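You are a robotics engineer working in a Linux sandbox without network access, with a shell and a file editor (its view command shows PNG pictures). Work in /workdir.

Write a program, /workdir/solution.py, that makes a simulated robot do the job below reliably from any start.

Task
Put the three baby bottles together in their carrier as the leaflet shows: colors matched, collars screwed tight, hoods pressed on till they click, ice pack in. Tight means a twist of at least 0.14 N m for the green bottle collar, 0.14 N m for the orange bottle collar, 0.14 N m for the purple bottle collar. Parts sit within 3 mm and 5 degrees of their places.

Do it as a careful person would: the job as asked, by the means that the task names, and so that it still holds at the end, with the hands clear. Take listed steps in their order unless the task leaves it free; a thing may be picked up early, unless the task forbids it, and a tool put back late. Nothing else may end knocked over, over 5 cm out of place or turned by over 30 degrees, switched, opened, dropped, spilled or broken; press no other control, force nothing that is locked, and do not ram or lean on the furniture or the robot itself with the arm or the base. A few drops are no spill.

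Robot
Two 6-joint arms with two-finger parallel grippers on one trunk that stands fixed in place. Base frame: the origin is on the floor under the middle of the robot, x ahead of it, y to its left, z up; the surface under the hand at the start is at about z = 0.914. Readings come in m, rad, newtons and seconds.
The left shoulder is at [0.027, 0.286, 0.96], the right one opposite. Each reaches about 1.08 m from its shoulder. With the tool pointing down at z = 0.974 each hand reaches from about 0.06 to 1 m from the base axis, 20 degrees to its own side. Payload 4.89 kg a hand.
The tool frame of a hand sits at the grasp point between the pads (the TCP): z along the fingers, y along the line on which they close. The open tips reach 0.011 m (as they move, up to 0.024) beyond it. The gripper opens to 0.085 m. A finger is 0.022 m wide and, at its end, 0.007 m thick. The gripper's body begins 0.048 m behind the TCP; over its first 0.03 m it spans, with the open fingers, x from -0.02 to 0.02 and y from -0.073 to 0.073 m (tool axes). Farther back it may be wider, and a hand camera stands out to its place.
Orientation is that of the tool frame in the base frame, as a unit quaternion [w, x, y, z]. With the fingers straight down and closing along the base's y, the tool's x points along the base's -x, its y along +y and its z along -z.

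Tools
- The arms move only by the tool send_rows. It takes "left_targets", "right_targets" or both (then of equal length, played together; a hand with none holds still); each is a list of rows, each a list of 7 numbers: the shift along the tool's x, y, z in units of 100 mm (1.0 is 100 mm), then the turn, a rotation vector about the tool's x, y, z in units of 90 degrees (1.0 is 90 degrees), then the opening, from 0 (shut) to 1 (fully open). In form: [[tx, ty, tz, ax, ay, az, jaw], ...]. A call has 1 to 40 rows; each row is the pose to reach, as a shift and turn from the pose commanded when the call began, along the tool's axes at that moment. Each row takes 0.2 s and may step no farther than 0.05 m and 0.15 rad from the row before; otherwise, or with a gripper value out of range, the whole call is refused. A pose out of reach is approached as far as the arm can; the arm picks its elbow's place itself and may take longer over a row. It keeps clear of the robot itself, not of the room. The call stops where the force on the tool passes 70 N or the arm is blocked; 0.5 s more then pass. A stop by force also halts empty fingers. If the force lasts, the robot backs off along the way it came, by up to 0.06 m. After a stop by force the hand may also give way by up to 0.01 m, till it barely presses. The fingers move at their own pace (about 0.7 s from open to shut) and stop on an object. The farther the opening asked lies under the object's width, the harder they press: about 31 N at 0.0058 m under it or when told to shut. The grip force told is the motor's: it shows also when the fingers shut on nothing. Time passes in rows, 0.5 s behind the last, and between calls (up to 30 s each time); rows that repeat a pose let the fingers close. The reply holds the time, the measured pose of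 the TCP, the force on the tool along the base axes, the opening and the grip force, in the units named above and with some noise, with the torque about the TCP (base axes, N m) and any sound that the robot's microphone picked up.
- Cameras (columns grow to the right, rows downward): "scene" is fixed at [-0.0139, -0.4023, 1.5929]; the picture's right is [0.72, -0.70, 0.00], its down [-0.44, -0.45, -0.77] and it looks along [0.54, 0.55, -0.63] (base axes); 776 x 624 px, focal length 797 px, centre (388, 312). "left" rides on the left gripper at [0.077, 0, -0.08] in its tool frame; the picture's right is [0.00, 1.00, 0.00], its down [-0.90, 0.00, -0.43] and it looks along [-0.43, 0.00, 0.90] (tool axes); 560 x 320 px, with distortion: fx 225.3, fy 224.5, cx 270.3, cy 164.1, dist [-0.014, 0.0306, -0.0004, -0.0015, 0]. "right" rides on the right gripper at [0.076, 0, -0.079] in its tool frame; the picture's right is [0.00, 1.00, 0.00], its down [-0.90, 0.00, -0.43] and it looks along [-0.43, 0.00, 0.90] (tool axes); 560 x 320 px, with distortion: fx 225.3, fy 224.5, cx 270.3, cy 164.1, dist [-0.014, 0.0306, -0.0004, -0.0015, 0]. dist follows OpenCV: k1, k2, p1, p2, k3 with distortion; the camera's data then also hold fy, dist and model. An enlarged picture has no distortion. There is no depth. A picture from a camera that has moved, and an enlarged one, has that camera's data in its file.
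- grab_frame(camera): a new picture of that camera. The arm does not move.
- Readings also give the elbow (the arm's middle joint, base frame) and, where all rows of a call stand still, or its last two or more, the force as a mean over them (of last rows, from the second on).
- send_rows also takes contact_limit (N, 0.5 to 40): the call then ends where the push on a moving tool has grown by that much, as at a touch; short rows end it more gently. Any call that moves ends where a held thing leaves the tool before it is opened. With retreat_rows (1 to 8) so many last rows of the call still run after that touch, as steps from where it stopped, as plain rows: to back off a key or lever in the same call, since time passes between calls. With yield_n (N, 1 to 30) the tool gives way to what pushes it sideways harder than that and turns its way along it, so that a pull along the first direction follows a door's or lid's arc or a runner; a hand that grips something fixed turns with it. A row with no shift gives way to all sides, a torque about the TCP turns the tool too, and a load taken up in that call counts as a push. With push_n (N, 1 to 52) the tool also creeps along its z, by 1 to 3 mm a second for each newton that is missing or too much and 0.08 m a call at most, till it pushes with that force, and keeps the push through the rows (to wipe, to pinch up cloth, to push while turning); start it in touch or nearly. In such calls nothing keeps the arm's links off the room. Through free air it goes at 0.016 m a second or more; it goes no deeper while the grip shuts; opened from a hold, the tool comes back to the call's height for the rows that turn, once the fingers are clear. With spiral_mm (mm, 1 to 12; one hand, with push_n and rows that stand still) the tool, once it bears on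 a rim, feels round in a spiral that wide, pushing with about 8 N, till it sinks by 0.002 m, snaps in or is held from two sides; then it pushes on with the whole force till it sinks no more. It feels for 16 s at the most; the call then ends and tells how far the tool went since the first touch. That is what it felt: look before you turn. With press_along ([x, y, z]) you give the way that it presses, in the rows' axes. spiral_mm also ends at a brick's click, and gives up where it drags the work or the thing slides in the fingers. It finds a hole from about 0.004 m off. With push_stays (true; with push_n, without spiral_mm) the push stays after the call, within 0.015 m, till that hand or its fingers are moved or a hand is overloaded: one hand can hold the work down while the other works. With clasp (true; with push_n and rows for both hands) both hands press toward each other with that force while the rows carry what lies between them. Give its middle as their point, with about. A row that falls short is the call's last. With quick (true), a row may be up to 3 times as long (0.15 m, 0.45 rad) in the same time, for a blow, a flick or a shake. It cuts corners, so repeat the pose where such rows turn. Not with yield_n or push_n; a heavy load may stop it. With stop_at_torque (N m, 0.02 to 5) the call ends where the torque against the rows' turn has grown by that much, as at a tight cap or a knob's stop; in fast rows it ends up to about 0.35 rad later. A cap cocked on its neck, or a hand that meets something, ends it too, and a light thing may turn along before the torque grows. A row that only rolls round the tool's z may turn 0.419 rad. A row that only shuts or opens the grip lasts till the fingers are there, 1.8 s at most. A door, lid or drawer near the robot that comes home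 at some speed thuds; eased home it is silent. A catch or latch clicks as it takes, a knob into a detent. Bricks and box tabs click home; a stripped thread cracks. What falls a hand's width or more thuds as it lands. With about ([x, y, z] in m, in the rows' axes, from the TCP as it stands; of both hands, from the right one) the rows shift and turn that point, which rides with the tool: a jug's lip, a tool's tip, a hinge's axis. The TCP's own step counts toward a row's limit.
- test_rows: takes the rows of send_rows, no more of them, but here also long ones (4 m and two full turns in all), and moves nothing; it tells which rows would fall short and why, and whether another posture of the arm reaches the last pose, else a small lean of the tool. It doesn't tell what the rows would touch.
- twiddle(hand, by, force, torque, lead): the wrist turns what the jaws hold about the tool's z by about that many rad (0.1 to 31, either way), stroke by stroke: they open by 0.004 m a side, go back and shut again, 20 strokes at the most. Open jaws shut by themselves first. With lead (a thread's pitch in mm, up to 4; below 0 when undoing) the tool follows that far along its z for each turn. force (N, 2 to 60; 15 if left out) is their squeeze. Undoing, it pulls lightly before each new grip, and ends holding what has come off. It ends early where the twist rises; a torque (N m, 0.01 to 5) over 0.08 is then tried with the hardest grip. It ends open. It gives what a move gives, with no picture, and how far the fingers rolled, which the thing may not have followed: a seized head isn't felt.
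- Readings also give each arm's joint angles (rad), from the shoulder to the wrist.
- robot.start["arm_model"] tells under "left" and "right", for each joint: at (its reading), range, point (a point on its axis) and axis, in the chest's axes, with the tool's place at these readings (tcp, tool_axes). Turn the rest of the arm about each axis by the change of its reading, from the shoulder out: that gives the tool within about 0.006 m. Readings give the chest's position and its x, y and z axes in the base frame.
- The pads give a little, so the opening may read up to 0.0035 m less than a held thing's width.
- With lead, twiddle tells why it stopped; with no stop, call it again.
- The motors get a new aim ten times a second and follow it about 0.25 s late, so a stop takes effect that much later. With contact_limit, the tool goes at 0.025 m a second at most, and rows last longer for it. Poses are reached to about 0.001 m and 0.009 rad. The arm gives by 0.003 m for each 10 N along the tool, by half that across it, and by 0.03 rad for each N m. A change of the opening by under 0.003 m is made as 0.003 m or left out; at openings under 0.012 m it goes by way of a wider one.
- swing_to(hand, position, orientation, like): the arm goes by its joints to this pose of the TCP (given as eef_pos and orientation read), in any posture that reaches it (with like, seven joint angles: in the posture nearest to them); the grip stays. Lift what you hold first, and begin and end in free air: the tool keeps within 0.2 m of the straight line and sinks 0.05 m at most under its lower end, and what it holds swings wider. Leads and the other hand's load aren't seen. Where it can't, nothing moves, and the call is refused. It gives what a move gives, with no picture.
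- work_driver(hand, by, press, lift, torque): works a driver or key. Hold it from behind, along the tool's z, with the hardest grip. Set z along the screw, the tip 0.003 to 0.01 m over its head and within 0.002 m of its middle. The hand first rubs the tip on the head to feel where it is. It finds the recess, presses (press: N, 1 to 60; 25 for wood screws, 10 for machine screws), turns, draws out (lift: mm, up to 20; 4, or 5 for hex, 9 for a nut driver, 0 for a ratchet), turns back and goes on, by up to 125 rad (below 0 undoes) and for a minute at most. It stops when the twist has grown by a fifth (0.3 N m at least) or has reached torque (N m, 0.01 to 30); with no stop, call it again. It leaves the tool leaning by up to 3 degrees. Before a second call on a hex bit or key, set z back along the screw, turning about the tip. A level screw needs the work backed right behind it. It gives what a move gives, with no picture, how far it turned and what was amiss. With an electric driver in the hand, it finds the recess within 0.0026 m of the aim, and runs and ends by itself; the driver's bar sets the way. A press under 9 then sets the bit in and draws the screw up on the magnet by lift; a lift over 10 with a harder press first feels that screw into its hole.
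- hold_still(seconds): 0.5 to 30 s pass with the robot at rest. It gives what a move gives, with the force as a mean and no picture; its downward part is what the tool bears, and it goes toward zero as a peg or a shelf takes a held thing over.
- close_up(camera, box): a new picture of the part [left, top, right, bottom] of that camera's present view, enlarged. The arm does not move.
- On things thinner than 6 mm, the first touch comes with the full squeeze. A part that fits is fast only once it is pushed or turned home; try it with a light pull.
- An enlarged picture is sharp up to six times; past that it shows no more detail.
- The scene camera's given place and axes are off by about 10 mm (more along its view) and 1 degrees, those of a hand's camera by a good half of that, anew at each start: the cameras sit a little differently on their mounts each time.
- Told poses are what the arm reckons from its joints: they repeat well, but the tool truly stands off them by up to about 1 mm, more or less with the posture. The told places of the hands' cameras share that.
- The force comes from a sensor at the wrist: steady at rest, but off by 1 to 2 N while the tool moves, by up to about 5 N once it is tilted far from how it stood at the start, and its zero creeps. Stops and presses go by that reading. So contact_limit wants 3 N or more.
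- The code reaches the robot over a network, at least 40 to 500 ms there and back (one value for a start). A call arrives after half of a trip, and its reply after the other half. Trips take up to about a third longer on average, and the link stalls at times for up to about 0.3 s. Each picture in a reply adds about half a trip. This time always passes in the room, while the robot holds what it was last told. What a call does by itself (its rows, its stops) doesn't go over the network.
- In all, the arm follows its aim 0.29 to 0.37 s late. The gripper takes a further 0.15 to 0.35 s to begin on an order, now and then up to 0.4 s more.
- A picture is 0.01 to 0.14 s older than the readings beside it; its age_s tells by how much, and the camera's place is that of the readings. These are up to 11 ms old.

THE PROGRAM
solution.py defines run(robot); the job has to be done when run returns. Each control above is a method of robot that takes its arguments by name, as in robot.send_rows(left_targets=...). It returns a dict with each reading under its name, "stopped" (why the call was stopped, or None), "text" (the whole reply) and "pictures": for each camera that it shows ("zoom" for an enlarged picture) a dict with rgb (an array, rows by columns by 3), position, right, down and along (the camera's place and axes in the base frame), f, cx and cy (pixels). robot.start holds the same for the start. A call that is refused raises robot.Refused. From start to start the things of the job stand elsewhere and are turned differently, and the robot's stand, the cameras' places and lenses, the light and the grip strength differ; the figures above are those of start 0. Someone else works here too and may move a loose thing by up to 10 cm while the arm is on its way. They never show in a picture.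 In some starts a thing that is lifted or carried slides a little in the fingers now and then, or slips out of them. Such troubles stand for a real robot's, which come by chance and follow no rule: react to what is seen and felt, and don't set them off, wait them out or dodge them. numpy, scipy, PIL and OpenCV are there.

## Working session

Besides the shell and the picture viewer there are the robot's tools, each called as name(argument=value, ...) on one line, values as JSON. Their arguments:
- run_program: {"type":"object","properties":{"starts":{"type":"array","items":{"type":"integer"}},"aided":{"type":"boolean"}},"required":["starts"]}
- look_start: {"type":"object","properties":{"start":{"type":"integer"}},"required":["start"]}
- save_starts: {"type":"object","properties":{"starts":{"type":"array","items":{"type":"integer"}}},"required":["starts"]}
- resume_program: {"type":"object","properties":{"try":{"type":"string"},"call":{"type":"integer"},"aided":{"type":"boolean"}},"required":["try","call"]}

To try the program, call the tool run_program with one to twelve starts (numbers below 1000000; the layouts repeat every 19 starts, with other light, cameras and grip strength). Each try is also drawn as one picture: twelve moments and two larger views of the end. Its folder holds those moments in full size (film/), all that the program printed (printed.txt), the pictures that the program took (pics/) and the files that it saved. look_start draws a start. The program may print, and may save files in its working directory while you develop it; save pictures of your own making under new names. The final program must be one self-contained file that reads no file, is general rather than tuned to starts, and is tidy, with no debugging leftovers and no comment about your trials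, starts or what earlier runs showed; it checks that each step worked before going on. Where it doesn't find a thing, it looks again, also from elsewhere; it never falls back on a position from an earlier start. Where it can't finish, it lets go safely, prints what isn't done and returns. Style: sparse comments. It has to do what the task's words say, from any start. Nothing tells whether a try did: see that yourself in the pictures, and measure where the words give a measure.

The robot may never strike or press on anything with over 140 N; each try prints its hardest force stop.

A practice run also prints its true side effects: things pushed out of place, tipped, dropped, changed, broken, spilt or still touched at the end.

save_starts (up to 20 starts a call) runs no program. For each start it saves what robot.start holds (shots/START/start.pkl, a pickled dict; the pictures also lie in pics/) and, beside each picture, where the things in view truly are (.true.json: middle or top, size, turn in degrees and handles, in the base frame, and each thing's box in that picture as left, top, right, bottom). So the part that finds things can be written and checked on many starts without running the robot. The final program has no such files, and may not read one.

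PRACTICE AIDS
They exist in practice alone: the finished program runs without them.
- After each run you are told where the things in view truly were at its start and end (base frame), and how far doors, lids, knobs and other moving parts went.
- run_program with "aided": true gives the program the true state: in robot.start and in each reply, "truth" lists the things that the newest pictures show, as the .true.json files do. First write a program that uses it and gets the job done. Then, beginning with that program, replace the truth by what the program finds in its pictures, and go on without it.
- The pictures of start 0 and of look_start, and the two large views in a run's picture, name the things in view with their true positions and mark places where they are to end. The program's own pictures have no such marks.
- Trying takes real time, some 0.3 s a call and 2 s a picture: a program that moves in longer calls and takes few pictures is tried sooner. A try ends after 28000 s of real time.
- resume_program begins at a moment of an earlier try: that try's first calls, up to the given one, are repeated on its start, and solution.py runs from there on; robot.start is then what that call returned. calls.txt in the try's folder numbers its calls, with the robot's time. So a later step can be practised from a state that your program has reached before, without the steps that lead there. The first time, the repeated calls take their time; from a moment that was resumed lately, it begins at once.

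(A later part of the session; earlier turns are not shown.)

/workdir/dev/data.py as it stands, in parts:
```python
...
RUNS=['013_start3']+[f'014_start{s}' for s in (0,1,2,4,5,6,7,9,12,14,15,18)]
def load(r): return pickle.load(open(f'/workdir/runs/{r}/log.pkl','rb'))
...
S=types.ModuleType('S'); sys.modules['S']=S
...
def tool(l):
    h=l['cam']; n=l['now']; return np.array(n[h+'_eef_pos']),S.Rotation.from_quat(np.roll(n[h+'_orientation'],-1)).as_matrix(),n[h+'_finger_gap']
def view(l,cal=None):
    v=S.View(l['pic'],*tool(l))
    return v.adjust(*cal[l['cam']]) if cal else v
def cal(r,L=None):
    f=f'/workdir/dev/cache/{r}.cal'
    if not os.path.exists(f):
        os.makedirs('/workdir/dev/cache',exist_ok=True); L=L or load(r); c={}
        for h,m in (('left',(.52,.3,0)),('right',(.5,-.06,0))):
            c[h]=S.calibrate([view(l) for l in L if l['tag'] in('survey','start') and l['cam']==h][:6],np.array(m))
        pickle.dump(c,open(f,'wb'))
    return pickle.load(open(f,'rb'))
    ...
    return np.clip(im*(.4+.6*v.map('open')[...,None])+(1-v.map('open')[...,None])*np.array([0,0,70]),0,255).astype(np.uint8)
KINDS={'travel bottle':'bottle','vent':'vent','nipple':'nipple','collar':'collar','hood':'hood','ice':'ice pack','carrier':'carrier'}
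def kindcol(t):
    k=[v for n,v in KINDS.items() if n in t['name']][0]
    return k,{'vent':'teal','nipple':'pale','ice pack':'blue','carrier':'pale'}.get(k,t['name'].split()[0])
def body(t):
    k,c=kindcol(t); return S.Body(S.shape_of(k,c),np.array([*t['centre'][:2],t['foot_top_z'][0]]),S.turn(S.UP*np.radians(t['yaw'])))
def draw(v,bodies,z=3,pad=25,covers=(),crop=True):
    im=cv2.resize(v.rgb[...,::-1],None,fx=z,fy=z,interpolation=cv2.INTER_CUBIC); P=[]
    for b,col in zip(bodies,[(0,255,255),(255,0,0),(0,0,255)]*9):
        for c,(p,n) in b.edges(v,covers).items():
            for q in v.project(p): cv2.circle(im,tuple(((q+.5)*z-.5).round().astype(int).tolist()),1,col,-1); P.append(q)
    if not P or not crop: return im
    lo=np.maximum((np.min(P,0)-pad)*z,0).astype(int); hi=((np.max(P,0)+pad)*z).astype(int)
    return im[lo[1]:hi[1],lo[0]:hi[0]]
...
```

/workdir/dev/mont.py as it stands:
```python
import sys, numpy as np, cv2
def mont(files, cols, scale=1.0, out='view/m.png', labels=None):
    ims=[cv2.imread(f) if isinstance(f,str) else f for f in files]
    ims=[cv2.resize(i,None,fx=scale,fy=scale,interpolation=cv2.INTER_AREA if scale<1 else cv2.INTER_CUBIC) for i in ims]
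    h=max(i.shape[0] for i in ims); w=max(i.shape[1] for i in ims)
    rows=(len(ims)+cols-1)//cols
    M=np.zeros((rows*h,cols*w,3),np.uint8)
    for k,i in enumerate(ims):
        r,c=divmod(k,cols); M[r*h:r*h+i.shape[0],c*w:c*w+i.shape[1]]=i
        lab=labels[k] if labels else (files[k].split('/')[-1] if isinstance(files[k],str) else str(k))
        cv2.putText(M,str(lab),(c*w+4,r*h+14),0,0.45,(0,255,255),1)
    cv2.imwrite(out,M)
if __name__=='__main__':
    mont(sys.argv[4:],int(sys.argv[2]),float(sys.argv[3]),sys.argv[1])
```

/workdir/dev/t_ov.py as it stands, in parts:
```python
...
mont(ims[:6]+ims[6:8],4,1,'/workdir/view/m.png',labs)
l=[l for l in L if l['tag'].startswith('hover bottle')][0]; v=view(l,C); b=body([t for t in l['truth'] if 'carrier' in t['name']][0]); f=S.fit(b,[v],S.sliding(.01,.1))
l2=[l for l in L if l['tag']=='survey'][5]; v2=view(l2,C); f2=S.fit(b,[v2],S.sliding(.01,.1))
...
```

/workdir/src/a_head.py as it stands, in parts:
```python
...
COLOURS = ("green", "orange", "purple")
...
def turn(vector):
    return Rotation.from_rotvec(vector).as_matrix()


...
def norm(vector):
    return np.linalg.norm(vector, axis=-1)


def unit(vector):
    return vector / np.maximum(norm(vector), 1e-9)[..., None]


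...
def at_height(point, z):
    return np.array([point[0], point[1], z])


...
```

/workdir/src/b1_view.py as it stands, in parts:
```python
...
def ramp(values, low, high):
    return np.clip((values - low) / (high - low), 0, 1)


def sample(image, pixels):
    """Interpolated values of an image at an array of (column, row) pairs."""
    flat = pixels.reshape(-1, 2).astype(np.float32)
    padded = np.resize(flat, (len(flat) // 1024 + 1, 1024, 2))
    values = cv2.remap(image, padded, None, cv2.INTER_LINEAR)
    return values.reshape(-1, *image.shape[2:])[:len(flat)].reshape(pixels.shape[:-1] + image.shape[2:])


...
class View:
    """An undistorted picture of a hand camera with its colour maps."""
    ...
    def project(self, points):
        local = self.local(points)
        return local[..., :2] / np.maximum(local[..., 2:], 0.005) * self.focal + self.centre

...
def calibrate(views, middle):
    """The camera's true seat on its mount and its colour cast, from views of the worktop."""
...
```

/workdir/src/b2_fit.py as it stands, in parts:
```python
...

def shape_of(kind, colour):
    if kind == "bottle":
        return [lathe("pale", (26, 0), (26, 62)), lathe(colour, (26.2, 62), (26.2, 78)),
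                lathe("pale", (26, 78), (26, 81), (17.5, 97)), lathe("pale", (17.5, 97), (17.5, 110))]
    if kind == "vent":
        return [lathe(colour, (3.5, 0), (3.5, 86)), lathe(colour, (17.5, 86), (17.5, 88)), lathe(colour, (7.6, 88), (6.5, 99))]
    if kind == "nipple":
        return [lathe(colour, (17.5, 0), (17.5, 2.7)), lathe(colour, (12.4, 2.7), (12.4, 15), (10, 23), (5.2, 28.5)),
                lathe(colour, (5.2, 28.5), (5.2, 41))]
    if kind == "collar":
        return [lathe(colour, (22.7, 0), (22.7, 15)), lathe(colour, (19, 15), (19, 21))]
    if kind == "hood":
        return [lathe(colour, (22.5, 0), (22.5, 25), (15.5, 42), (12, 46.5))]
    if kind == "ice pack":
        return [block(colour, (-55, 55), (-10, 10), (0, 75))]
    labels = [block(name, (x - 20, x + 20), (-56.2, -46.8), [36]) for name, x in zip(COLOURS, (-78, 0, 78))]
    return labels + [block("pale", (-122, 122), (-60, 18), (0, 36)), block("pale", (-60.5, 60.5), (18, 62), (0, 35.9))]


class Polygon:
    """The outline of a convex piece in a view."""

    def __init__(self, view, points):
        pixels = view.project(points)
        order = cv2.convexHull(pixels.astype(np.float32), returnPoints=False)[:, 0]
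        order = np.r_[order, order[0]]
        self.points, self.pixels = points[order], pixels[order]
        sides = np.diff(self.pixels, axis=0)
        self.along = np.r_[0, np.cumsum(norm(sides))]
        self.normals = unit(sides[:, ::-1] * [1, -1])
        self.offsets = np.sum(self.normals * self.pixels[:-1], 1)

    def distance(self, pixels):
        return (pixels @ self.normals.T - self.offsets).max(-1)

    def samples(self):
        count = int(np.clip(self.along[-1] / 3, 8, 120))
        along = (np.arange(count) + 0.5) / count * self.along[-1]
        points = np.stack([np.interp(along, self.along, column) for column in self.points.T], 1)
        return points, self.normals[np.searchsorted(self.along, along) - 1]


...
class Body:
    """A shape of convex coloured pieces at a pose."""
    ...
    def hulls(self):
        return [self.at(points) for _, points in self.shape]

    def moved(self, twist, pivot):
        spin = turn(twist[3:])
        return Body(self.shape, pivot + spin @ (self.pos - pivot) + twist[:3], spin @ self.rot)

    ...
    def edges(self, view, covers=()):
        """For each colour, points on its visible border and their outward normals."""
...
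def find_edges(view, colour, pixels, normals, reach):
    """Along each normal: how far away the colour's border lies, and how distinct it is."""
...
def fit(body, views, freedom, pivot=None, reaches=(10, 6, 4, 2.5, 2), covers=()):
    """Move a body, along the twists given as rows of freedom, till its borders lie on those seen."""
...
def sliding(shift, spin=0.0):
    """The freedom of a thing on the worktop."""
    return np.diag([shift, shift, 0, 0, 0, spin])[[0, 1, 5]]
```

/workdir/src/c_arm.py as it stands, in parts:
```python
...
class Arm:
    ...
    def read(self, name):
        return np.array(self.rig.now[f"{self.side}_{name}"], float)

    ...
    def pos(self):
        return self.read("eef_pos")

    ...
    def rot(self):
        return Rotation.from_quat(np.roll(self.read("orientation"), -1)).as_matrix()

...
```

View /workdir/view/m.png

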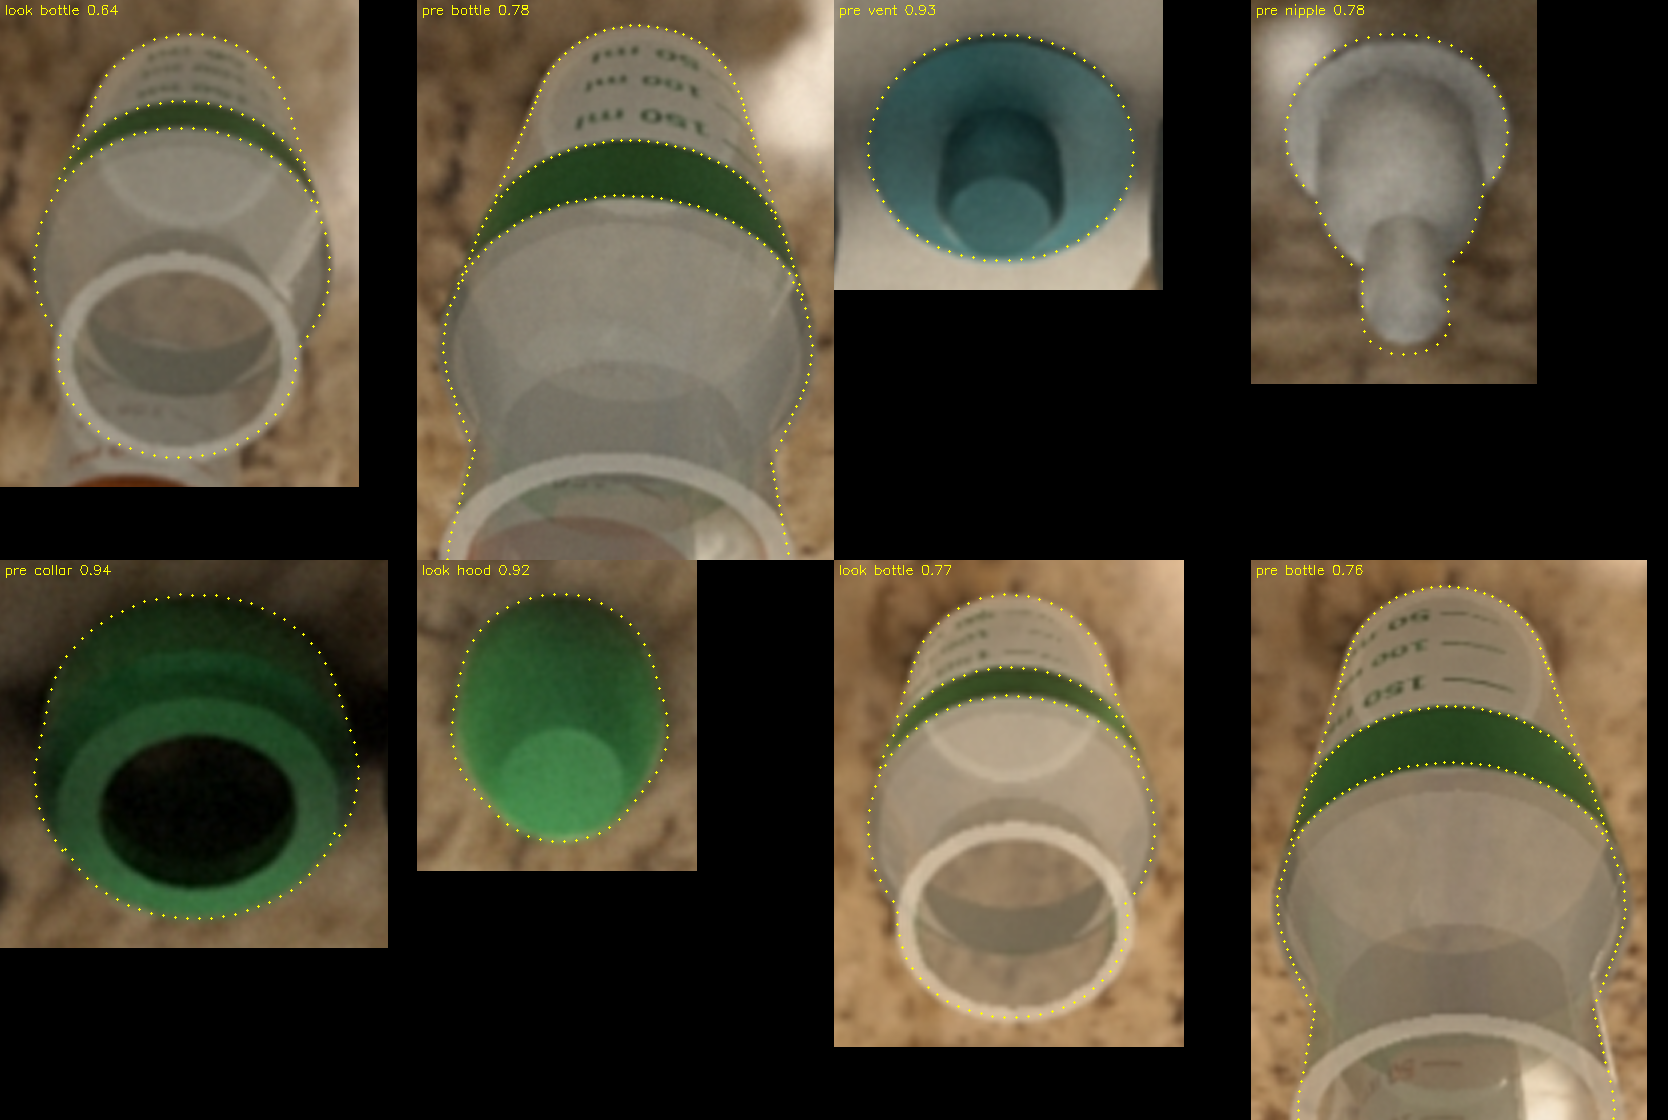

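View /workdir/view/m2.png

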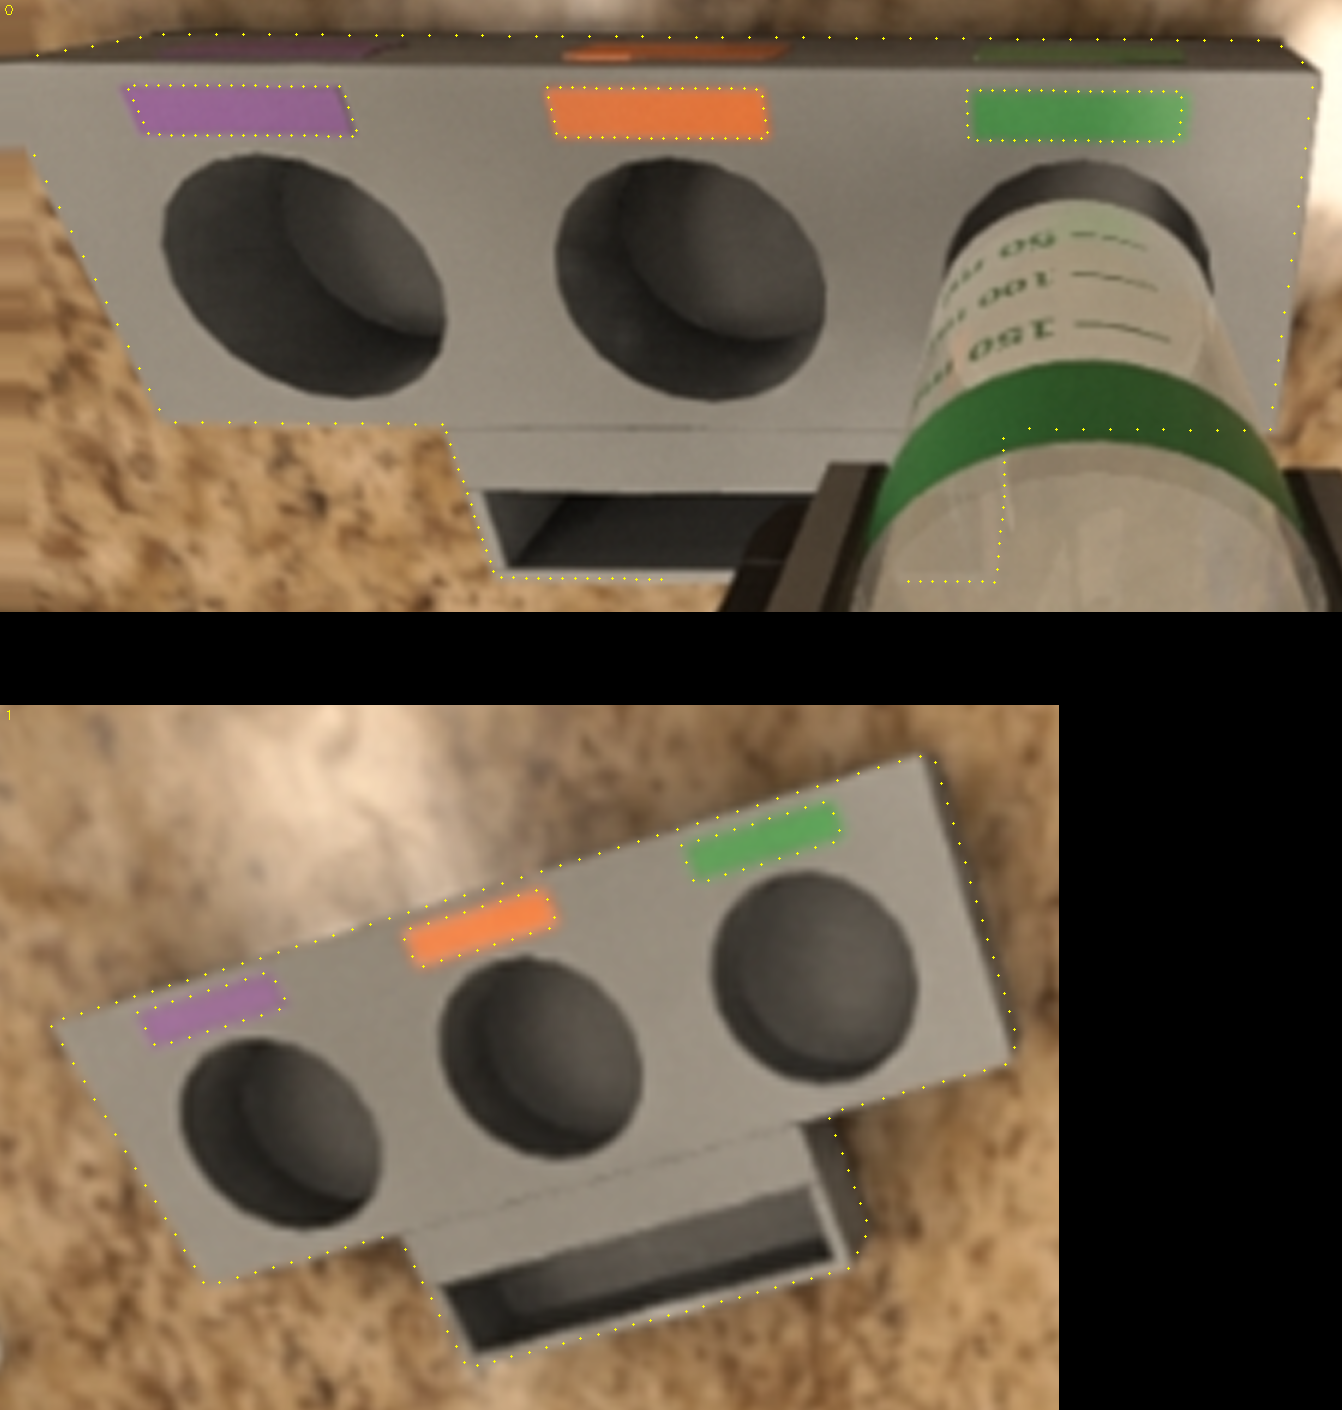

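```bash
cd /workdir/dev; cat > t_dims.py <<'E'
from data import *
from scipy.optimize import least_squares
from scipy.sparse import lil_matrix
lathe,block=S.lathe,S.block
M=dict(
 bottle=([26,26.2,62,78,81,17.5,97,110],lambda c,p:[lathe("pale",(p[0],0),(p[0],p[2])),lathe(c,(p[1],p[2]),(p[1],p[3])),lathe("pale",(p[0],p[3]),(p[0],p[4]),(p[5],p[6])),lathe("pale",(p[5],p[6]),(p[5],p[7]))]),
 vent=([17.5,86,88,6.5,99],lambda c,p:[lathe(c,(p[0],p[1]),(p[0],p[2])),lathe(c,(7.6,p[2]),(p[3],p[4]))]),
 nipple=([17.5,2.7,12.4,15,10,23,5.2,28.5,38,3.5,41],lambda c,p:[lathe(c,(p[0],0),(p[0],p[1])),lathe(c,(p[2],p[1]),(p[2],p[3]),(p[4],p[5]),(p[6],p[7])),lathe(c,(p[6],p[7]),(p[6],p[8]),(p[9],p[10]))]),
 collar=([22.7,15,19,21],lambda c,p:[lathe(c,(p[0],0),(p[0],p[1])),lathe(c,(p[2],p[1]),(p[2],p[3]))]),
 hood=([22.5,22.3,25,15.5,42,12,46.5],lambda c,p:[lathe(c,(p[0],0),(p[1],p[2]),(p[3],p[4]),(p[5],p[6]))]),
 carrier=([20,-56.2,-46.8,36,122,-60,18,60.5,62,78],lambda c,p:[block(n,(x*p[9]-p[0],x*p[9]+p[0]),(p[1],p[2]),[p[3]]) for n,x in zip(S.COLOURS,(-1,0,1))]+[block('pale',(-p[4],p[4]),(p[5],p[6]),(0,p[3]-.05)),block('pale',(-p[7],p[7]),(p[6],p[8]),(0,p[3]-.1))]),
 )
M['ice pack']=([55,10,75,52,8,72],lambda c,p:[(c,np.r_[block(c,(-p[0],p[0]),(-p[4],p[4]),(75-p[5],p[5]))[1],block(c,(-p[3],p[3]),(-p[1],p[1]),(75-p[5],p[5]))[1],block(c,(-p[3],p[3]),(-p[4],p[4]),(0,p[2]))[1]])])
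class V:
    def __init__(s,v): s.__dict__.update({k:getattr(v,k) for k in('origin','axes','focal','centre')})
    local=S.View.local; project=S.View.project
D={k:[] for k in M}
for r in RUNS:
    L=load(r); C=cal(r,L); sv=[(l,view(l,C)) for l in L if l['tag'] in('survey','start') and l['cam']!='scene'][:12]
    G=[]
    for l in L:
        tg=l['tag'].split()
        if tg[0]=='look':
            p=tool(l)[0]; c=[t for t in l['truth'] if kindcol(t)[0]==tg[1] and np.linalg.norm((t['centre']-p)[:2])<.01 and t['tilt']<3]
            if c and any(t['centre']==c[0]['centre'] for x,_ in sv for t in x['truth']): G.append((c[0],[view(l,C)]+[v for x,v in sv if x['cam']==l['cam']]+([view(L[[id(x) for x in L].index(id(l))+1],C)] if L[[id(x) for x in L].index(id(l))+1]['tag'].startswith('pre') else [])))
    for t in L[2]['truth']:
        if kindcol(t)[0] in('carrier','ice pack'): G.append((t,[v for x,v in sv if x['cam']=='left']))
        if kindcol(t)[0] in('carrier',): G.append((t,[v for x,v in sv if x['cam']=='right']))
    for t,vs in G:
        k,c=kindcol(t); b=body(t); b.shape=M[k][1](c,M[k][0]); f=S.fit(b,vs,S.sliding(.01,.1*(k in('carrier','ice pack')))); obs=[]
        for v in vs:
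            for col,(P,N) in f.edges(v).items():
                px=v.project(P); o,ct=S.find_edges(v,col,px,N,2.5); ok=ct>.4
                if ok.sum()<5: continue
                own=np.argmin([np.abs(S.Polygon(v,h).distance(px))+(0 if cc==col else .2) for (cc,_),h in zip(f.shape,f.hulls())],0)
                obs.append((V(v),(px+o[:,None]*N)[ok],own[ok]))
        if obs: D[k].append((c,f,obs))
for k,(p0,mk) in M.items():
    n=len(p0); G=D[k][:24]
    def one(p,x,g):
        c,f,obs=g; b=S.Body(mk(c,p),f.pos,f.rot).moved(np.r_[x[:2]/1e3,0,0,0,x[2]/100],f.pos); H=b.hulls()
        return np.concatenate([S.Polygon(v,H[j]).distance(px[own==j]) for v,px,own in obs for j in np.unique(own)])
    fun=lambda u:np.concatenate([one(u[:n],u[n+3*i:n+3*i+3],g) for i,g in enumerate(G)]+[(u[:n]-p0)*1.0,u[n:]*.1])
    sizes=[len(one(p0,np.zeros(3),g)) for g in G]; sp=lil_matrix((sum(sizes)+n+3*len(G),n+3*len(G))); sp[:,:n]=1; a=0
    for i,s in enumerate(sizes): sp[a:a+s,n+3*i:n+3*i+3]=1; a+=s
    for i in range(n+3*len(G)): sp[a+i,i]=1
    u0=np.r_[p0,np.zeros(3*len(G))]+1e-3; R=least_squares(fun,u0,jac_sparsity=sp,loss='cauchy',f_scale=.5,max_nfev=10,diff_step=1e-3)
    print(k,len(G),np.array(p0),'->',R.x[:n],'mad',np.median(np.abs(fun(u0))).round(3),np.median(np.abs(R.fun)).round(3),flush=True)
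E
time python t_dims.py
```

```text
bottle 24 [ 26.   26.2  62.   78.   81.   17.5  97.  110. ] -> [ 25.75  26.3   62.5   78.4   81.12  17.99  97.03 110.63] mad 0.69 0.557
vent 24 [17.5 86.  88.   6.5 99. ] -> [17.6  86.24 88.37  7.15 99.44] mad 0.246 0.199
nipple 24 [17.5  2.7 12.4 15.  10.  23.   5.2 28.5 38.   3.5 41. ] -> [17.47  3.09 12.88 15.2   9.43 22.58  5.35 28.47 37.88  3.34 40.65] mad 0.334 0.304
collar 24 [22.7 15.  19.  21. ] -> [22.52 15.5  20.1  19.98] mad 0.37 0.298
hood 22 [22.5 22.3 25.  15.5 42.  12.  46.5] -> [22.38 21.98 24.37 15.11 41.75 11.83 46.34] mad 0.43 0.29
carrier 24 [ 20.  -56.2 -46.8  36.  122.  -60.   18.   60.5  62.   78. ] -> [ 20.11 -56.2  -47.06  36.63 122.13 -60.12  17.93  60.33  62.2   78.16] mad 0.418 0.321
ice pack 13 [55 10 75 52  8 72] -> [54.31  9.6  75.96 51.86  8.16 72.42] mad 0.376 0.307
real	0m40.302s
user	0m42.354s
sys	0m1.206s
```

```bash
cd /workdir; python - <<'E'
s=open('src/b2_fit.py').read()
a=s.index('def shape_of'); b=s.index('class Polygon')
s=s[:a]+'''def shape_of(kind, colour):
    if kind == "bottle":
        return [lathe("pale", (26, 0), (26, 62.4)), lathe(colour, (26.3, 62.4), (26.3, 78.3)),
                lathe("pale", (26, 78.3), (26, 81), (18, 97)), lathe("pale", (18, 97), (18, 110.4))]
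    if kind == "vent":
        return [lathe(colour, (3.5, 0), (3.5, 86)), lathe(colour, (17.5, 86), (17.5, 88.3)), lathe(colour, (7.6, 88.3), (7, 99.3))]
    if kind == "nipple":
        return [lathe(colour, (17.5, 0), (17.5, 3)), lathe(colour, (12.8, 3), (12.8, 15), (9.5, 22.6), (5.3, 28.5)),
                lathe(colour, (5.3, 28.5), (5.3, 38), (3.3, 40.6))]
    if kind == "collar":
        return [lathe(colour, (22.5, 0), (22.5, 15.5)), lathe(colour, (19.7, 15.5), (19.7, 20.5))]
    if kind == "hood":
        return [lathe(colour, (22.4, 0), (22, 24.4), (15.1, 41.7), (11.8, 46.3))]
    if kind == "ice pack":
        return [block(colour, (-54, 54), (-9.6, 9.6), (0, 75))]
    labels = [block(name, (x - 20, x + 20), (-56.2, -47), [36.5]) for name, x in zip(COLOURS, (-78, 0, 78))]
    return labels + [block("pale", (-122, 122), (-60, 18), (0, 36.4)), block("pale", (-60.5, 60.5), (18, 62), (0, 36.3))]


'''+s[b:]
open('src/b2_fit.py','w').write(s)
E
cd dev; cat > t_hand.py <<'E'
from data import *
import collections
E=collections.defaultdict(list); GR=dict(bottle=.081,vent=.1125,nipple=.028,collar=.023,hood=.025)
for r in RUNS:
    L=load(r); C=cal(r,L)
    for l in L:
        tg=l['tag'].split()
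        if tg[0] in('hover','held'):
            v=view(l,C); p,R,g=tool(l)
            c=[t for t in l['truth'] if kindcol(t)[0]==tg[1] and np.linalg.norm((t['centre']-p)[:2])<.012 and abs(t['foot_top_z'][0]+GR[tg[1]]-p[2])<.025]
            if not c or abs(R[2,2])<.999: continue
            b=body(c[0]); b0=S.Body(b.shape,p+R[:,2]*GR[tg[1]],R@np.diag([-1,1,-1.]))
            F=np.array([np.r_[R[:,0]*.005,0,0,0],np.r_[R[:,1]*.005,0,0,0],np.r_[R[:,2]*.01,0,0,0],np.r_[0,0,0,R[:,1]*.1]])
            f=S.fit(b0,[v],F,pivot=p); loc=(f.pos-p)@R*1e3; tl=(b.pos-p)@R*1e3
            E[tg[0]+' '+tg[1]].append((*loc[:2],loc[2]-GR[tg[1]]*1e3,*(loc-tl),np.degrees(np.arcsin(f.rot[:,2]@R[:,0])),f.score,RUNS.index(r)))
for k,e in E.items():
    e=np.array(e); print(f'{k:14}',len(e),'mean',np.median(e[:,:7],0),'sd',e[:,:7].std(0),'score',np.percentile(e[:,7],[0,10,50]))
for i,r in enumerate(RUNS):
    print(r,*[np.array([x[:3] for k in ks for x in E[k] if x[-1]==i] or [[0,0,0]]).mean(0) for ks in (['hover bottle'],['hover vent'],['hover nipple'],['hover collar'],['hover hood'])])
E
python t_hand.py
```

```text
held bottle    39 mean [-0.24 -0.23 -1.5  -0.28 -0.24 -1.47 -0.26] sd [1.03 0.92 1.25 0.97 0.99 1.22 0.48] score [0.47 0.59 0.77]
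hover bottle   38 mean [ 0.43 -0.48 -1.23  0.02 -0.32 -1.45 -0.64] sd [0.98 0.93 1.24 1.12 0.93 3.07 0.73] score [0.39 0.51 0.55]
held vent      36 mean [ 0.25 -0.49  0.05  0.18 -0.32  0.12 -0.47] sd [2.14 0.95 1.15 2.03 1.01 1.13 1.09] score [0.37 0.38 0.4 ]
hover vent     36 mean [-0.19 -0.45 -0.13 -0.22 -0.33 -0.1  -0.15] sd [2.06 1.02 1.31 2.08 0.97 1.42 1.02] score [0.7  0.75 0.88]
held nipple    35 mean [-1.9  -0.06  0.93 -1.77 -0.1   0.87  0.36] sd [0.71 0.49 0.8  0.61 0.68 0.57 0.58] score [0.6  0.76 0.85]
hover nipple   33 mean [ 0.17 -0.07 -0.71  0.2  -0.19 -0.58 -0.18] sd [0.76 0.45 1.38 0.71 0.62 1.36 0.87] score [0.41 0.43 0.72]
held collar    35 mean [-0.24 -0.14  0.18 -0.3  -0.3   0.01  0.42] sd [0.61 0.51 0.57 0.45 0.67 0.52 0.56] score [0.84 0.88 0.92]
hover collar   30 mean [-0.28 -0.12  0.11 -0.46 -0.26 -0.13  0.19] sd [0.63 0.46 0.61 0.51 0.68 0.68 0.61] score [0.86 0.9  0.92]
held hood      23 mean [-1.34  0.06  2.58 -1.39 -0.04  2.38 -0.58] sd [0.68 0.66 0.95 0.47 0.76 0.92 1.78] score [0.58 0.6  0.72]
hover hood     17 mean [-1.52  0.05  2.53 -1.49 -0.1   2.39 -0.91] sd [0.65 0.53 0.69 0.82 0.54 0.65 2.29] score [0.52 0.54 0.73]
013_start3 [ 0.22  0.62 -0.75] [-0.6   0.51  1.01] [ 0.29 -0.31 -0.52] [-0.04 -0.49  0.59] [-2.13 -0.64  3.18]
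014_start0 [ 1.44 -0.8  -0.91] [ 1.84 -0.89  0.27] [ 0.23  0.3  -0.4 ] [-0.49  0.2   0.6 ] [-1.23  0.75  3.1 ]
014_start1 [ 0.15 -0.88 -1.18] [ 2.48 -0.7  -1.36] [ 0.31  0.32 -0.24] [ 0.31  0.38 -0.05] [-0.81  0.33  2.58]
014_start2 [ 1.52  0.09 -0.22] [2.36 0.23 1.51] [0. 0. 0.] [0. 0. 0.] [0. 0. 0.]
014_start4 [ 0.38  1.13 -1.36] [-0.52  1.4   0.4 ] [-0.46  0.14  0.97] [-0.74  0.09  0.82] [-2.5  -0.1   2.38]
014_start5 [-1.12 -0.8  -1.3 ] [-2.19 -0.69 -0.41] [ 0.84 -0.06 -1.31] [ 0.01 -0.27  0.06] [0. 0. 0.]
014_start6 [ 0.44  1.1  -4.04] [ 0.88  1.1  -1.12] [ 0.37 -0.67  0.17] [ 0.05 -0.63  0.59] [-2.28 -0.83  3.  ]
014_start7 [-0.48  0.51 -1.91] [ 0.03  0.73 -0.09] [ 0.65 -0.8  -3.45] [-0.28 -0.72 -0.16] [-1.52 -0.93  3.02]
014_start9 [ 1.86  1.37 -2.3 ] [ 0.13  1.23 -1.33] [-0.59 -0.31 -0.81] [-0.64 -0.23 -0.21] [-1.9  -0.03  2.14]
014_start12 [ 1.87 -0.66 -0.78] [ 1.11 -0.82 -0.32] [ 0.48  0.77 -0.53] [0.02 0.91 0.68] [-1.07  1.03  4.27]
014_start14 [-0.4  -0.59 -2.65] [-1.32 -0.58  0.28] [ 0.28 -0.4  -1.17] [-0.58 -0.6  -0.09] [-1.55 -0.33  1.87]
014_start15 [ 0.03 -0.92 -0.75] [-0.89 -1.14 -0.35] [ 0.37 -0.09 -1.36] [ 0.24  0.01 -0.66] [-1.09  0.08  2.14]
014_start18 [ 0.29 -1.48 -1.68] [-0.19 -1.58  1.43] [ 1.01  0.08 -0.39] [ 0.43  0.09 -0.1 ] [-1.58  0.09  1.97]
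```

```bash
cd /workdir/dev; cat > t_cal2.py <<'E'
from data import *
GR=dict(bottle=.081,vent=.1125,nipple=.028,collar=.023,hood=.025)
out={}
for r in RUNS:
  L=load(r)
  for h,m,kind in (('left',(.52,.3,0),'vent'),('right',(.5,-.06,0),'collar')):
    sv=[l for l in L if l['tag'] in('survey','start') and l['cam']==h][:6]
    lk=[l for l in L if l['tag'].startswith('look') and l['cam']==h]
    ps=[l for l in L if l['tag'].startswith('pre '+kind)]
    if not ps: continue
    for name,ls in (('all',sv),('nostart',sv[1:]),('noroll',[sv[i] for i in (1,2,4)]),('+look',sv[1:]+lk[:3])):
        try: C={h:S.calibrate([view(l) for l in ls],np.array(m))}
        except S.Trouble: continue
        e=[]
        for l in ps:
            v=view(l,C); p,R,g=tool(l); c=[t for t in l['truth'] if kindcol(t)[0]==kind and np.linalg.norm((t['centre']-p)[:2])<.01 and t['tilt']<3]
            if not c: continue
            b=body(c[0])
            if kind=='vent': b.shape=b.shape[1:]
            f=S.fit(b,[v],np.diag([.01,.01,.01,0,0,0])[:3]); f2=S.fit(b,[v],S.sliding(.01)); e.append(np.r_[(f2.pos-b.pos)[:2],(f.pos-b.pos)[2]]*1e3)
        out.setdefault((h,name),[]).append(np.mean(e,0))
for k,e in out.items(): print(k,len(e),np.mean(e,0),np.std(e,0))
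E
time python t_cal2.py
```

```text
('left', 'all') 13 [ 0.48 -0.15  0.73] [0.81 0.97 0.43]
('left', 'nostart') 13 [ 0.51 -0.13  0.71] [0.87 0.9  0.51]
('left', 'noroll') 13 [-0.92 -0.39 -1.68] [0.91 0.87 1.1 ]
('left', '+look') 13 [ 0.46 -0.07  0.76] [0.82 0.9  0.45]
('right', 'all') 12 [ 0.09 -0.11  0.28] [0.47 0.54 0.47]
('right', 'nostart') 12 [-0.08 -0.04  0.07] [0.4  0.6  0.54]
('right', 'noroll') 12 [-0.72 -0.37 -1.13] [0.83 0.68 1.85]
('right', '+look') 12 [-0.01 -0.08  0.23] [0.44 0.62 0.31]
real	1m57.265s
user	2m14.596s
sys	0m3.056s
```

```bash
cd /workdir/dev; cat > t_rel.py <<'E'
from data import *
import collections
E=collections.defaultdict(list); GR=dict(bottle=.081,vent=.1125,nipple=.028,collar=.023,hood=.025); ims=[]
for r in RUNS:
    L=load(r); C=cal(r,L)
    for l in L:
        tg=l['tag'].split()
        if tg[0] in('hover',):
            v=view(l,C); p,R,g=tool(l)
            c=[t for t in l['truth'] if kindcol(t)[0]==tg[1] and np.linalg.norm((t['centre']-p)[:2])<.012 and abs(t['foot_top_z'][0]+GR[tg[1]]-p[2])<.004]
            car=[t for t in l['truth'] if 'carrier' in t['name']]; bo=[t for t in l['truth'] if t['name']==tg[-1]+' travel bottle']
            if not c or abs(R[2,2])<.999 or not car or not bo: continue
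            b=body(c[0]); b0=S.Body(b.shape,p+R[:,2]*GR[tg[1]],R@np.diag([-1,1,-1.]))
            F=np.array([np.r_[R[:,0]*.003,0,0,0],np.r_[R[:,1]*.003,0,0,0]])
            f=S.fit(b0,[v],F,pivot=p,reaches=(5,3,2,2)); cb=body(car[0]); cov=f.hulls()
            cf=S.fit(cb,[v],S.sliding(.01,.1),covers=cov+([] if tg[1]=='bottle' else [h for t in l['truth'] if 'travel' in t['name'] for h in body(t).hulls()])); w=np.array([.078*(S.COLOURS.index(tg[-1])-1),-.016,.006])
            tb=cb.at(w) if tg[1]=='bottle' else body(bo[0]).pos
            e1=((cf.at(w)-f.pos)-(tb-b.pos))@R*1e3
            bb=S.Body(S.shape_of('bottle',tg[-1]),cf.at(w),np.eye(3)); bf=S.fit(bb,[v],S.sliding(.001),reaches=(3,2,2),covers=cov); e2=((bf.pos-f.pos)-(tb-b.pos))@R*1e3
            E[tg[1]].append((*e1[:2],*e2[:2],f.score,cf.score,bf.score))
            if r=='014_start18' and tg[-1]=='orange' or r=='014_start0' and tg[1]=='hood': ims.append(draw(v,[f,bf],z=3,pad=8))
for k,e in E.items():
    e=np.array(e); print(f'{k:14}',len(e),'mean',np.mean(e[:,:4],0),'sd',e[:,:4].std(0),'max',abs(e[:,:4]).max(0),'min scores',e[:,4:].min(0))
mont(ims[:7],4,1,'/workdir/view/m.png')
E
python t_rel.py
```

```text
bottle         37 mean [2.06 0.03 1.96 0.04] sd [0.65 0.7  0.67 0.7 ] max [3.23 1.97 3.2  1.93] min scores [0.49 0.73 0.08]
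vent           36 mean [0.6  0.15 0.41 0.1 ] sd [0.83 0.71 0.71 0.62] max [2.71 1.55 2.54 1.28] min scores [0.75 0.73 0.07]
nipple         33 mean [ 0.4   0.11 -0.15 -0.03] sd [0.71 0.68 0.4  0.51] max [2.07 1.33 1.01 0.95] min scores [0.37 0.63 0.29]
collar         30 mean [ 0.4   0.25 -0.03  0.18] sd [0.67 0.55 0.49 0.46] max [1.88 1.24 1.08 1.19] min scores [0.87 0.63 0.23]
hood           17 mean [ 0.85 -0.3   0.11 -0.23] sd [0.68 1.24 0.36 1.1 ] max [1.69 2.31 0.81 2.22] min scores [0.34 0.71 0.23]
```

View /workdir/view/m.png

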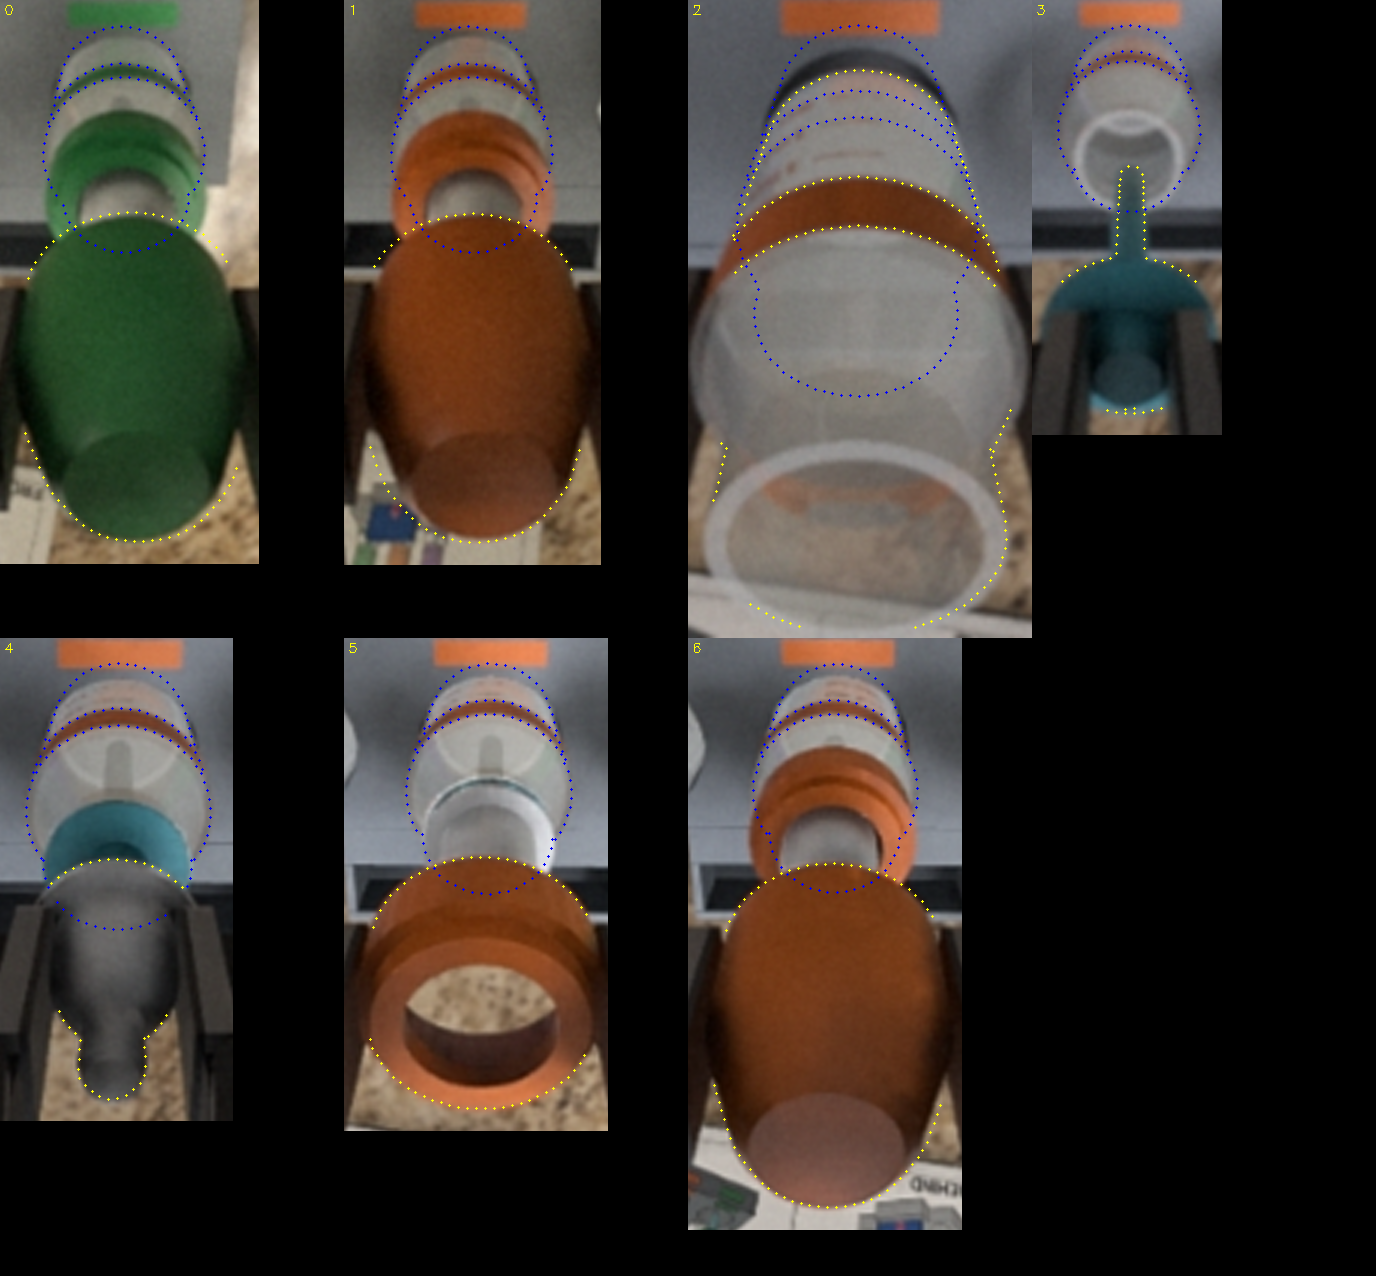

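```bash
cd /workdir/dev; cat > t_dims2.py <<'E'
from data import *
from scipy.optimize import least_squares
lathe,block=S.lathe,S.block
W=[];B=[]
for r in RUNS:
    L=load(r); C=cal(r,L)
    car=[t for t in L[2]['truth'] if 'carrier' in t['name']][0]
    for l in [l for l in L if l['tag'] in('survey','start') and l['cam']!='scene'][:12]+[l for l in L if l['tag'].startswith('hover bottle')][:1]:
        v=view(l,C); f=S.fit(body(car),[v],S.sliding(.01,.1))
        if f.score<.7 or v.local(f.pos)[2]>.36: continue
        g=v.map('log')[...,1]; top=np.median(S.sample(g,v.project(f.at(np.array([[x,-.04,.036] for x in(-.04,.04,-.11,.11)])))))
        v.maps['hole']=S.ramp(g,top-.1,top-.4).astype(np.float32)
        for k,sh in enumerate([lathe('hole',(27,36.4))]*3+[block('hole',(-56.5,56.5),(-11.5,11.5),[36.4])]):
            c=np.array([.078*(k-1),-.016,0] if k<3 else [0,.047,0]); h=S.Body([sh],f.at(c),f.rot); e=h.edges(v).get('hole')
            if e is None or len(e[0])<25: continue
            px=v.project(e[0]); o,ct=S.find_edges(v,'hole',px,e[1],3); ok=ct>.5
            if ok.mean()<.8: continue
            q=((v.hit(px+o[:,None]*e[1],f.pos[2]+.0364)-f.pos)@f.rot*1e3)[ok,:2]
            if k<3: W.append((k,*least_squares(lambda u:S.norm(q-u[:2])-u[2],np.r_[c[:2]*1e3,27],loss='cauchy',f_scale=.4).x,0))
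            else:
                mid=np.abs(q[:,0])<50; end=np.abs(q[:,1]-47)<8
                W.append((3,np.median(q[mid&(q[:,1]<47),1]),np.median(q[mid&(q[:,1]>47),1]),np.median(q[end&(q[:,0]<-50),0]),np.median(q[end&(q[:,0]>50),0])))
    off=[]
    for l in L:
        tg=l['tag'].split()
        if tg[0] in('look','pre','hover') and tg[1] in('bottle',):
            v=view(l,C); p,R,g=tool(l); c=[t for t in l['truth'] if kindcol(t)[0]==tg[1] and np.linalg.norm((t['centre']-p)[:2])<.01 and t['tilt']<1]
            if not c: continue
            b=body(c[0]); f=S.fit(b,[v],S.sliding(.01)); row=[]
            # where the band's two edges, the foot and the rim lie along the near side
            d=S.unit(S.at_height(v.origin-b.pos,0)); 
            for rad,z,sg,col in ((26,62.4,1,tg[2]),(26,78.3,-1,tg[2])):
                P=np.array([b.pos+S.turn(S.UP*a)@d*rad/1e3+S.UP*z/1e3 for a in np.linspace(-.3,.3,7)]); px=v.project(P); n=S.unit(v.project(P-S.UP*.001*sg)-px)
                o,ct=S.find_edges(v,col,px,n,4); row.append(z-sg*np.median(o/S.norm(v.project(P-S.UP*.001)-px)))
            B.append((('look','pre','hover').index(tg[0]),*row))
W=np.array(W);B=np.array(B)
for k in range(4): print(k,(W[:,0]==k).sum(),np.nanmedian(W[W[:,0]==k,1:],0),np.nanstd(W[W[:,0]==k,1:],0))
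for k in range(3): print(k,np.median(B[B[:,0]==k,1:],0),np.std(B[B[:,0]==k,1:],0))
E
python t_dims2.py 2>&1 | grep -v Warn | tail -8
```

```text
  ret = ret.dtype.type(ret / rcount)
0 18 [-78.32 -16.22  26.98   0.  ] [0.22 0.16 0.12 0.  ]
1 32 [ -0.07 -16.07  27.06   0.  ] [0.15 0.15 0.15 0.  ]
2 33 [ 78.25 -16.05  27.1    0.  ] [0.22 0.17 0.16 0.  ]
3 20 [ 35.27  57.77 -56.53  56.49] [0.24 0.35 0.32 0.27]
0 [65.16 81.26] [2.94 2.64]
1 [65.03 81.12] [1.68 1.66]
2 [65.14 81.32] [1.89 1.5 ]
```

```bash
cd /workdir/dev; sed -e 's/bottle=(\[26,26.2,62,78,81,17.5,97,110\]/bottle=([26,26.1,64.5,80.5,83,17.5,97,110]/' -e 's/for k,(p0,mk) in M.items():/for k,(p0,mk) in list(M.items())[:1]:/' -e 's/max_nfev=10/max_nfev=30/' -e 's/for t,vs in G:/for t,vs in [g for g in G if "travel" in g[0]["name"]]:/' t_dims.py > t_dims3.py; python t_dims3.py; sed -i 's/for x,v in sv if x\[.cam.\]==l\[.cam.\]\]/for x,v in sv[:0]]/' t_dims3.py; python t_dims3.py
```

```text
bottle 24 [ 26.   26.1  64.5  80.5  83.   17.5  97.  110. ] -> [ 25.61  26.11  64.36  79.89  83.48  17.86  96.97 111.56] mad 0.5 0.39
bottle 24 [ 26.   26.1  64.5  80.5  83.   17.5  97.  110. ] -> [ 25.93  26.16  64.02  80.27  82.93  17.9   96.94 111.05] mad 0.493 0.305
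```

```bash
cd /workdir; python - <<'E'
s=open('src/b2_fit.py').read()
s=s.replace('''lathe("pale", (26, 0), (26, 62.4)), lathe(colour, (26.3, 62.4), (26.3, 78.3)),
                lathe("pale", (26, 78.3), (26, 81), (18, 97)), lathe("pale", (18, 97), (18, 110.4))]''','''lathe("pale", (26, 0), (26, 64.2)), lathe(colour, (26.1, 64.2), (26.1, 80.3)),
                lathe("pale", (26, 80.3), (26, 83), (18, 97)), lathe("pale", (18, 97), (18, 110.5))]''')
open('src/b2_fit.py','w').write(s)
E
cd dev; python t_rel.py; python t_fit.py | head -5; python t_hand.py | head -2
```

```text
bottle         37 mean [ 0.99 -0.03  0.87 -0.02] sd [0.62 0.7  0.63 0.7 ] max [2.11 2.01 1.97 2.  ] min scores [0.49 0.73 0.08]
vent           36 mean [0.6  0.15 0.7  0.11] sd [0.83 0.71 0.71 0.64] max [2.71 1.52 2.62 1.3 ] min scores [0.75 0.73 0.07]
nipple         33 mean [ 0.4   0.1   0.47 -0.04] sd [0.71 0.68 0.41 0.5 ] max [2.07 1.35 1.22 0.83] min scores [0.37 0.63 0.31]
collar         30 mean [0.4  0.25 0.5  0.17] sd [0.68 0.55 0.47 0.45] max [1.88 1.27 1.26 1.12] min scores [0.87 0.63 0.23]
hood           17 mean [ 0.85 -0.3   0.63 -0.22] sd [0.68 1.24 0.35 1.07] max [1.69 2.29 1.3  2.08] min scores [0.34 0.71 0.25]
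11.643800735473633
look bottle      39 mean [ 0.23 -0.15] sd [0.87 0.99] max [2.   1.79] score [0.39 0.56 0.7 ]
pre bottle       39 mean [ 0.34 -0.19] sd [0.91 0.98] max [2.26 1.83] score [0.45 0.54 0.73]
carrier bottle   38 mean [ 0.25 -0.51] sd [1.09 0.83] max [2.7  2.26] score [0.7  0.74 0.77]
look vent        36 mean [ 0.3  -0.17] sd [0.75 1.05] max [1.63 1.92] score [0.89 0.89 0.9 ]
held bottle    39 mean [ 0.45 -0.21 -1.06  0.62 -0.22 -1.22 -0.29] sd [1.11 0.93 0.8  1.01 0.99 0.68 0.62] score [0.48 0.54 0.69]
hover bottle   38 mean [ 1.03 -0.46 -1.11  0.75 -0.21 -1.26 -0.61] sd [0.97 0.93 0.99 1.12 0.94 3.19 0.76] score [0.38 0.5  0.55]
```

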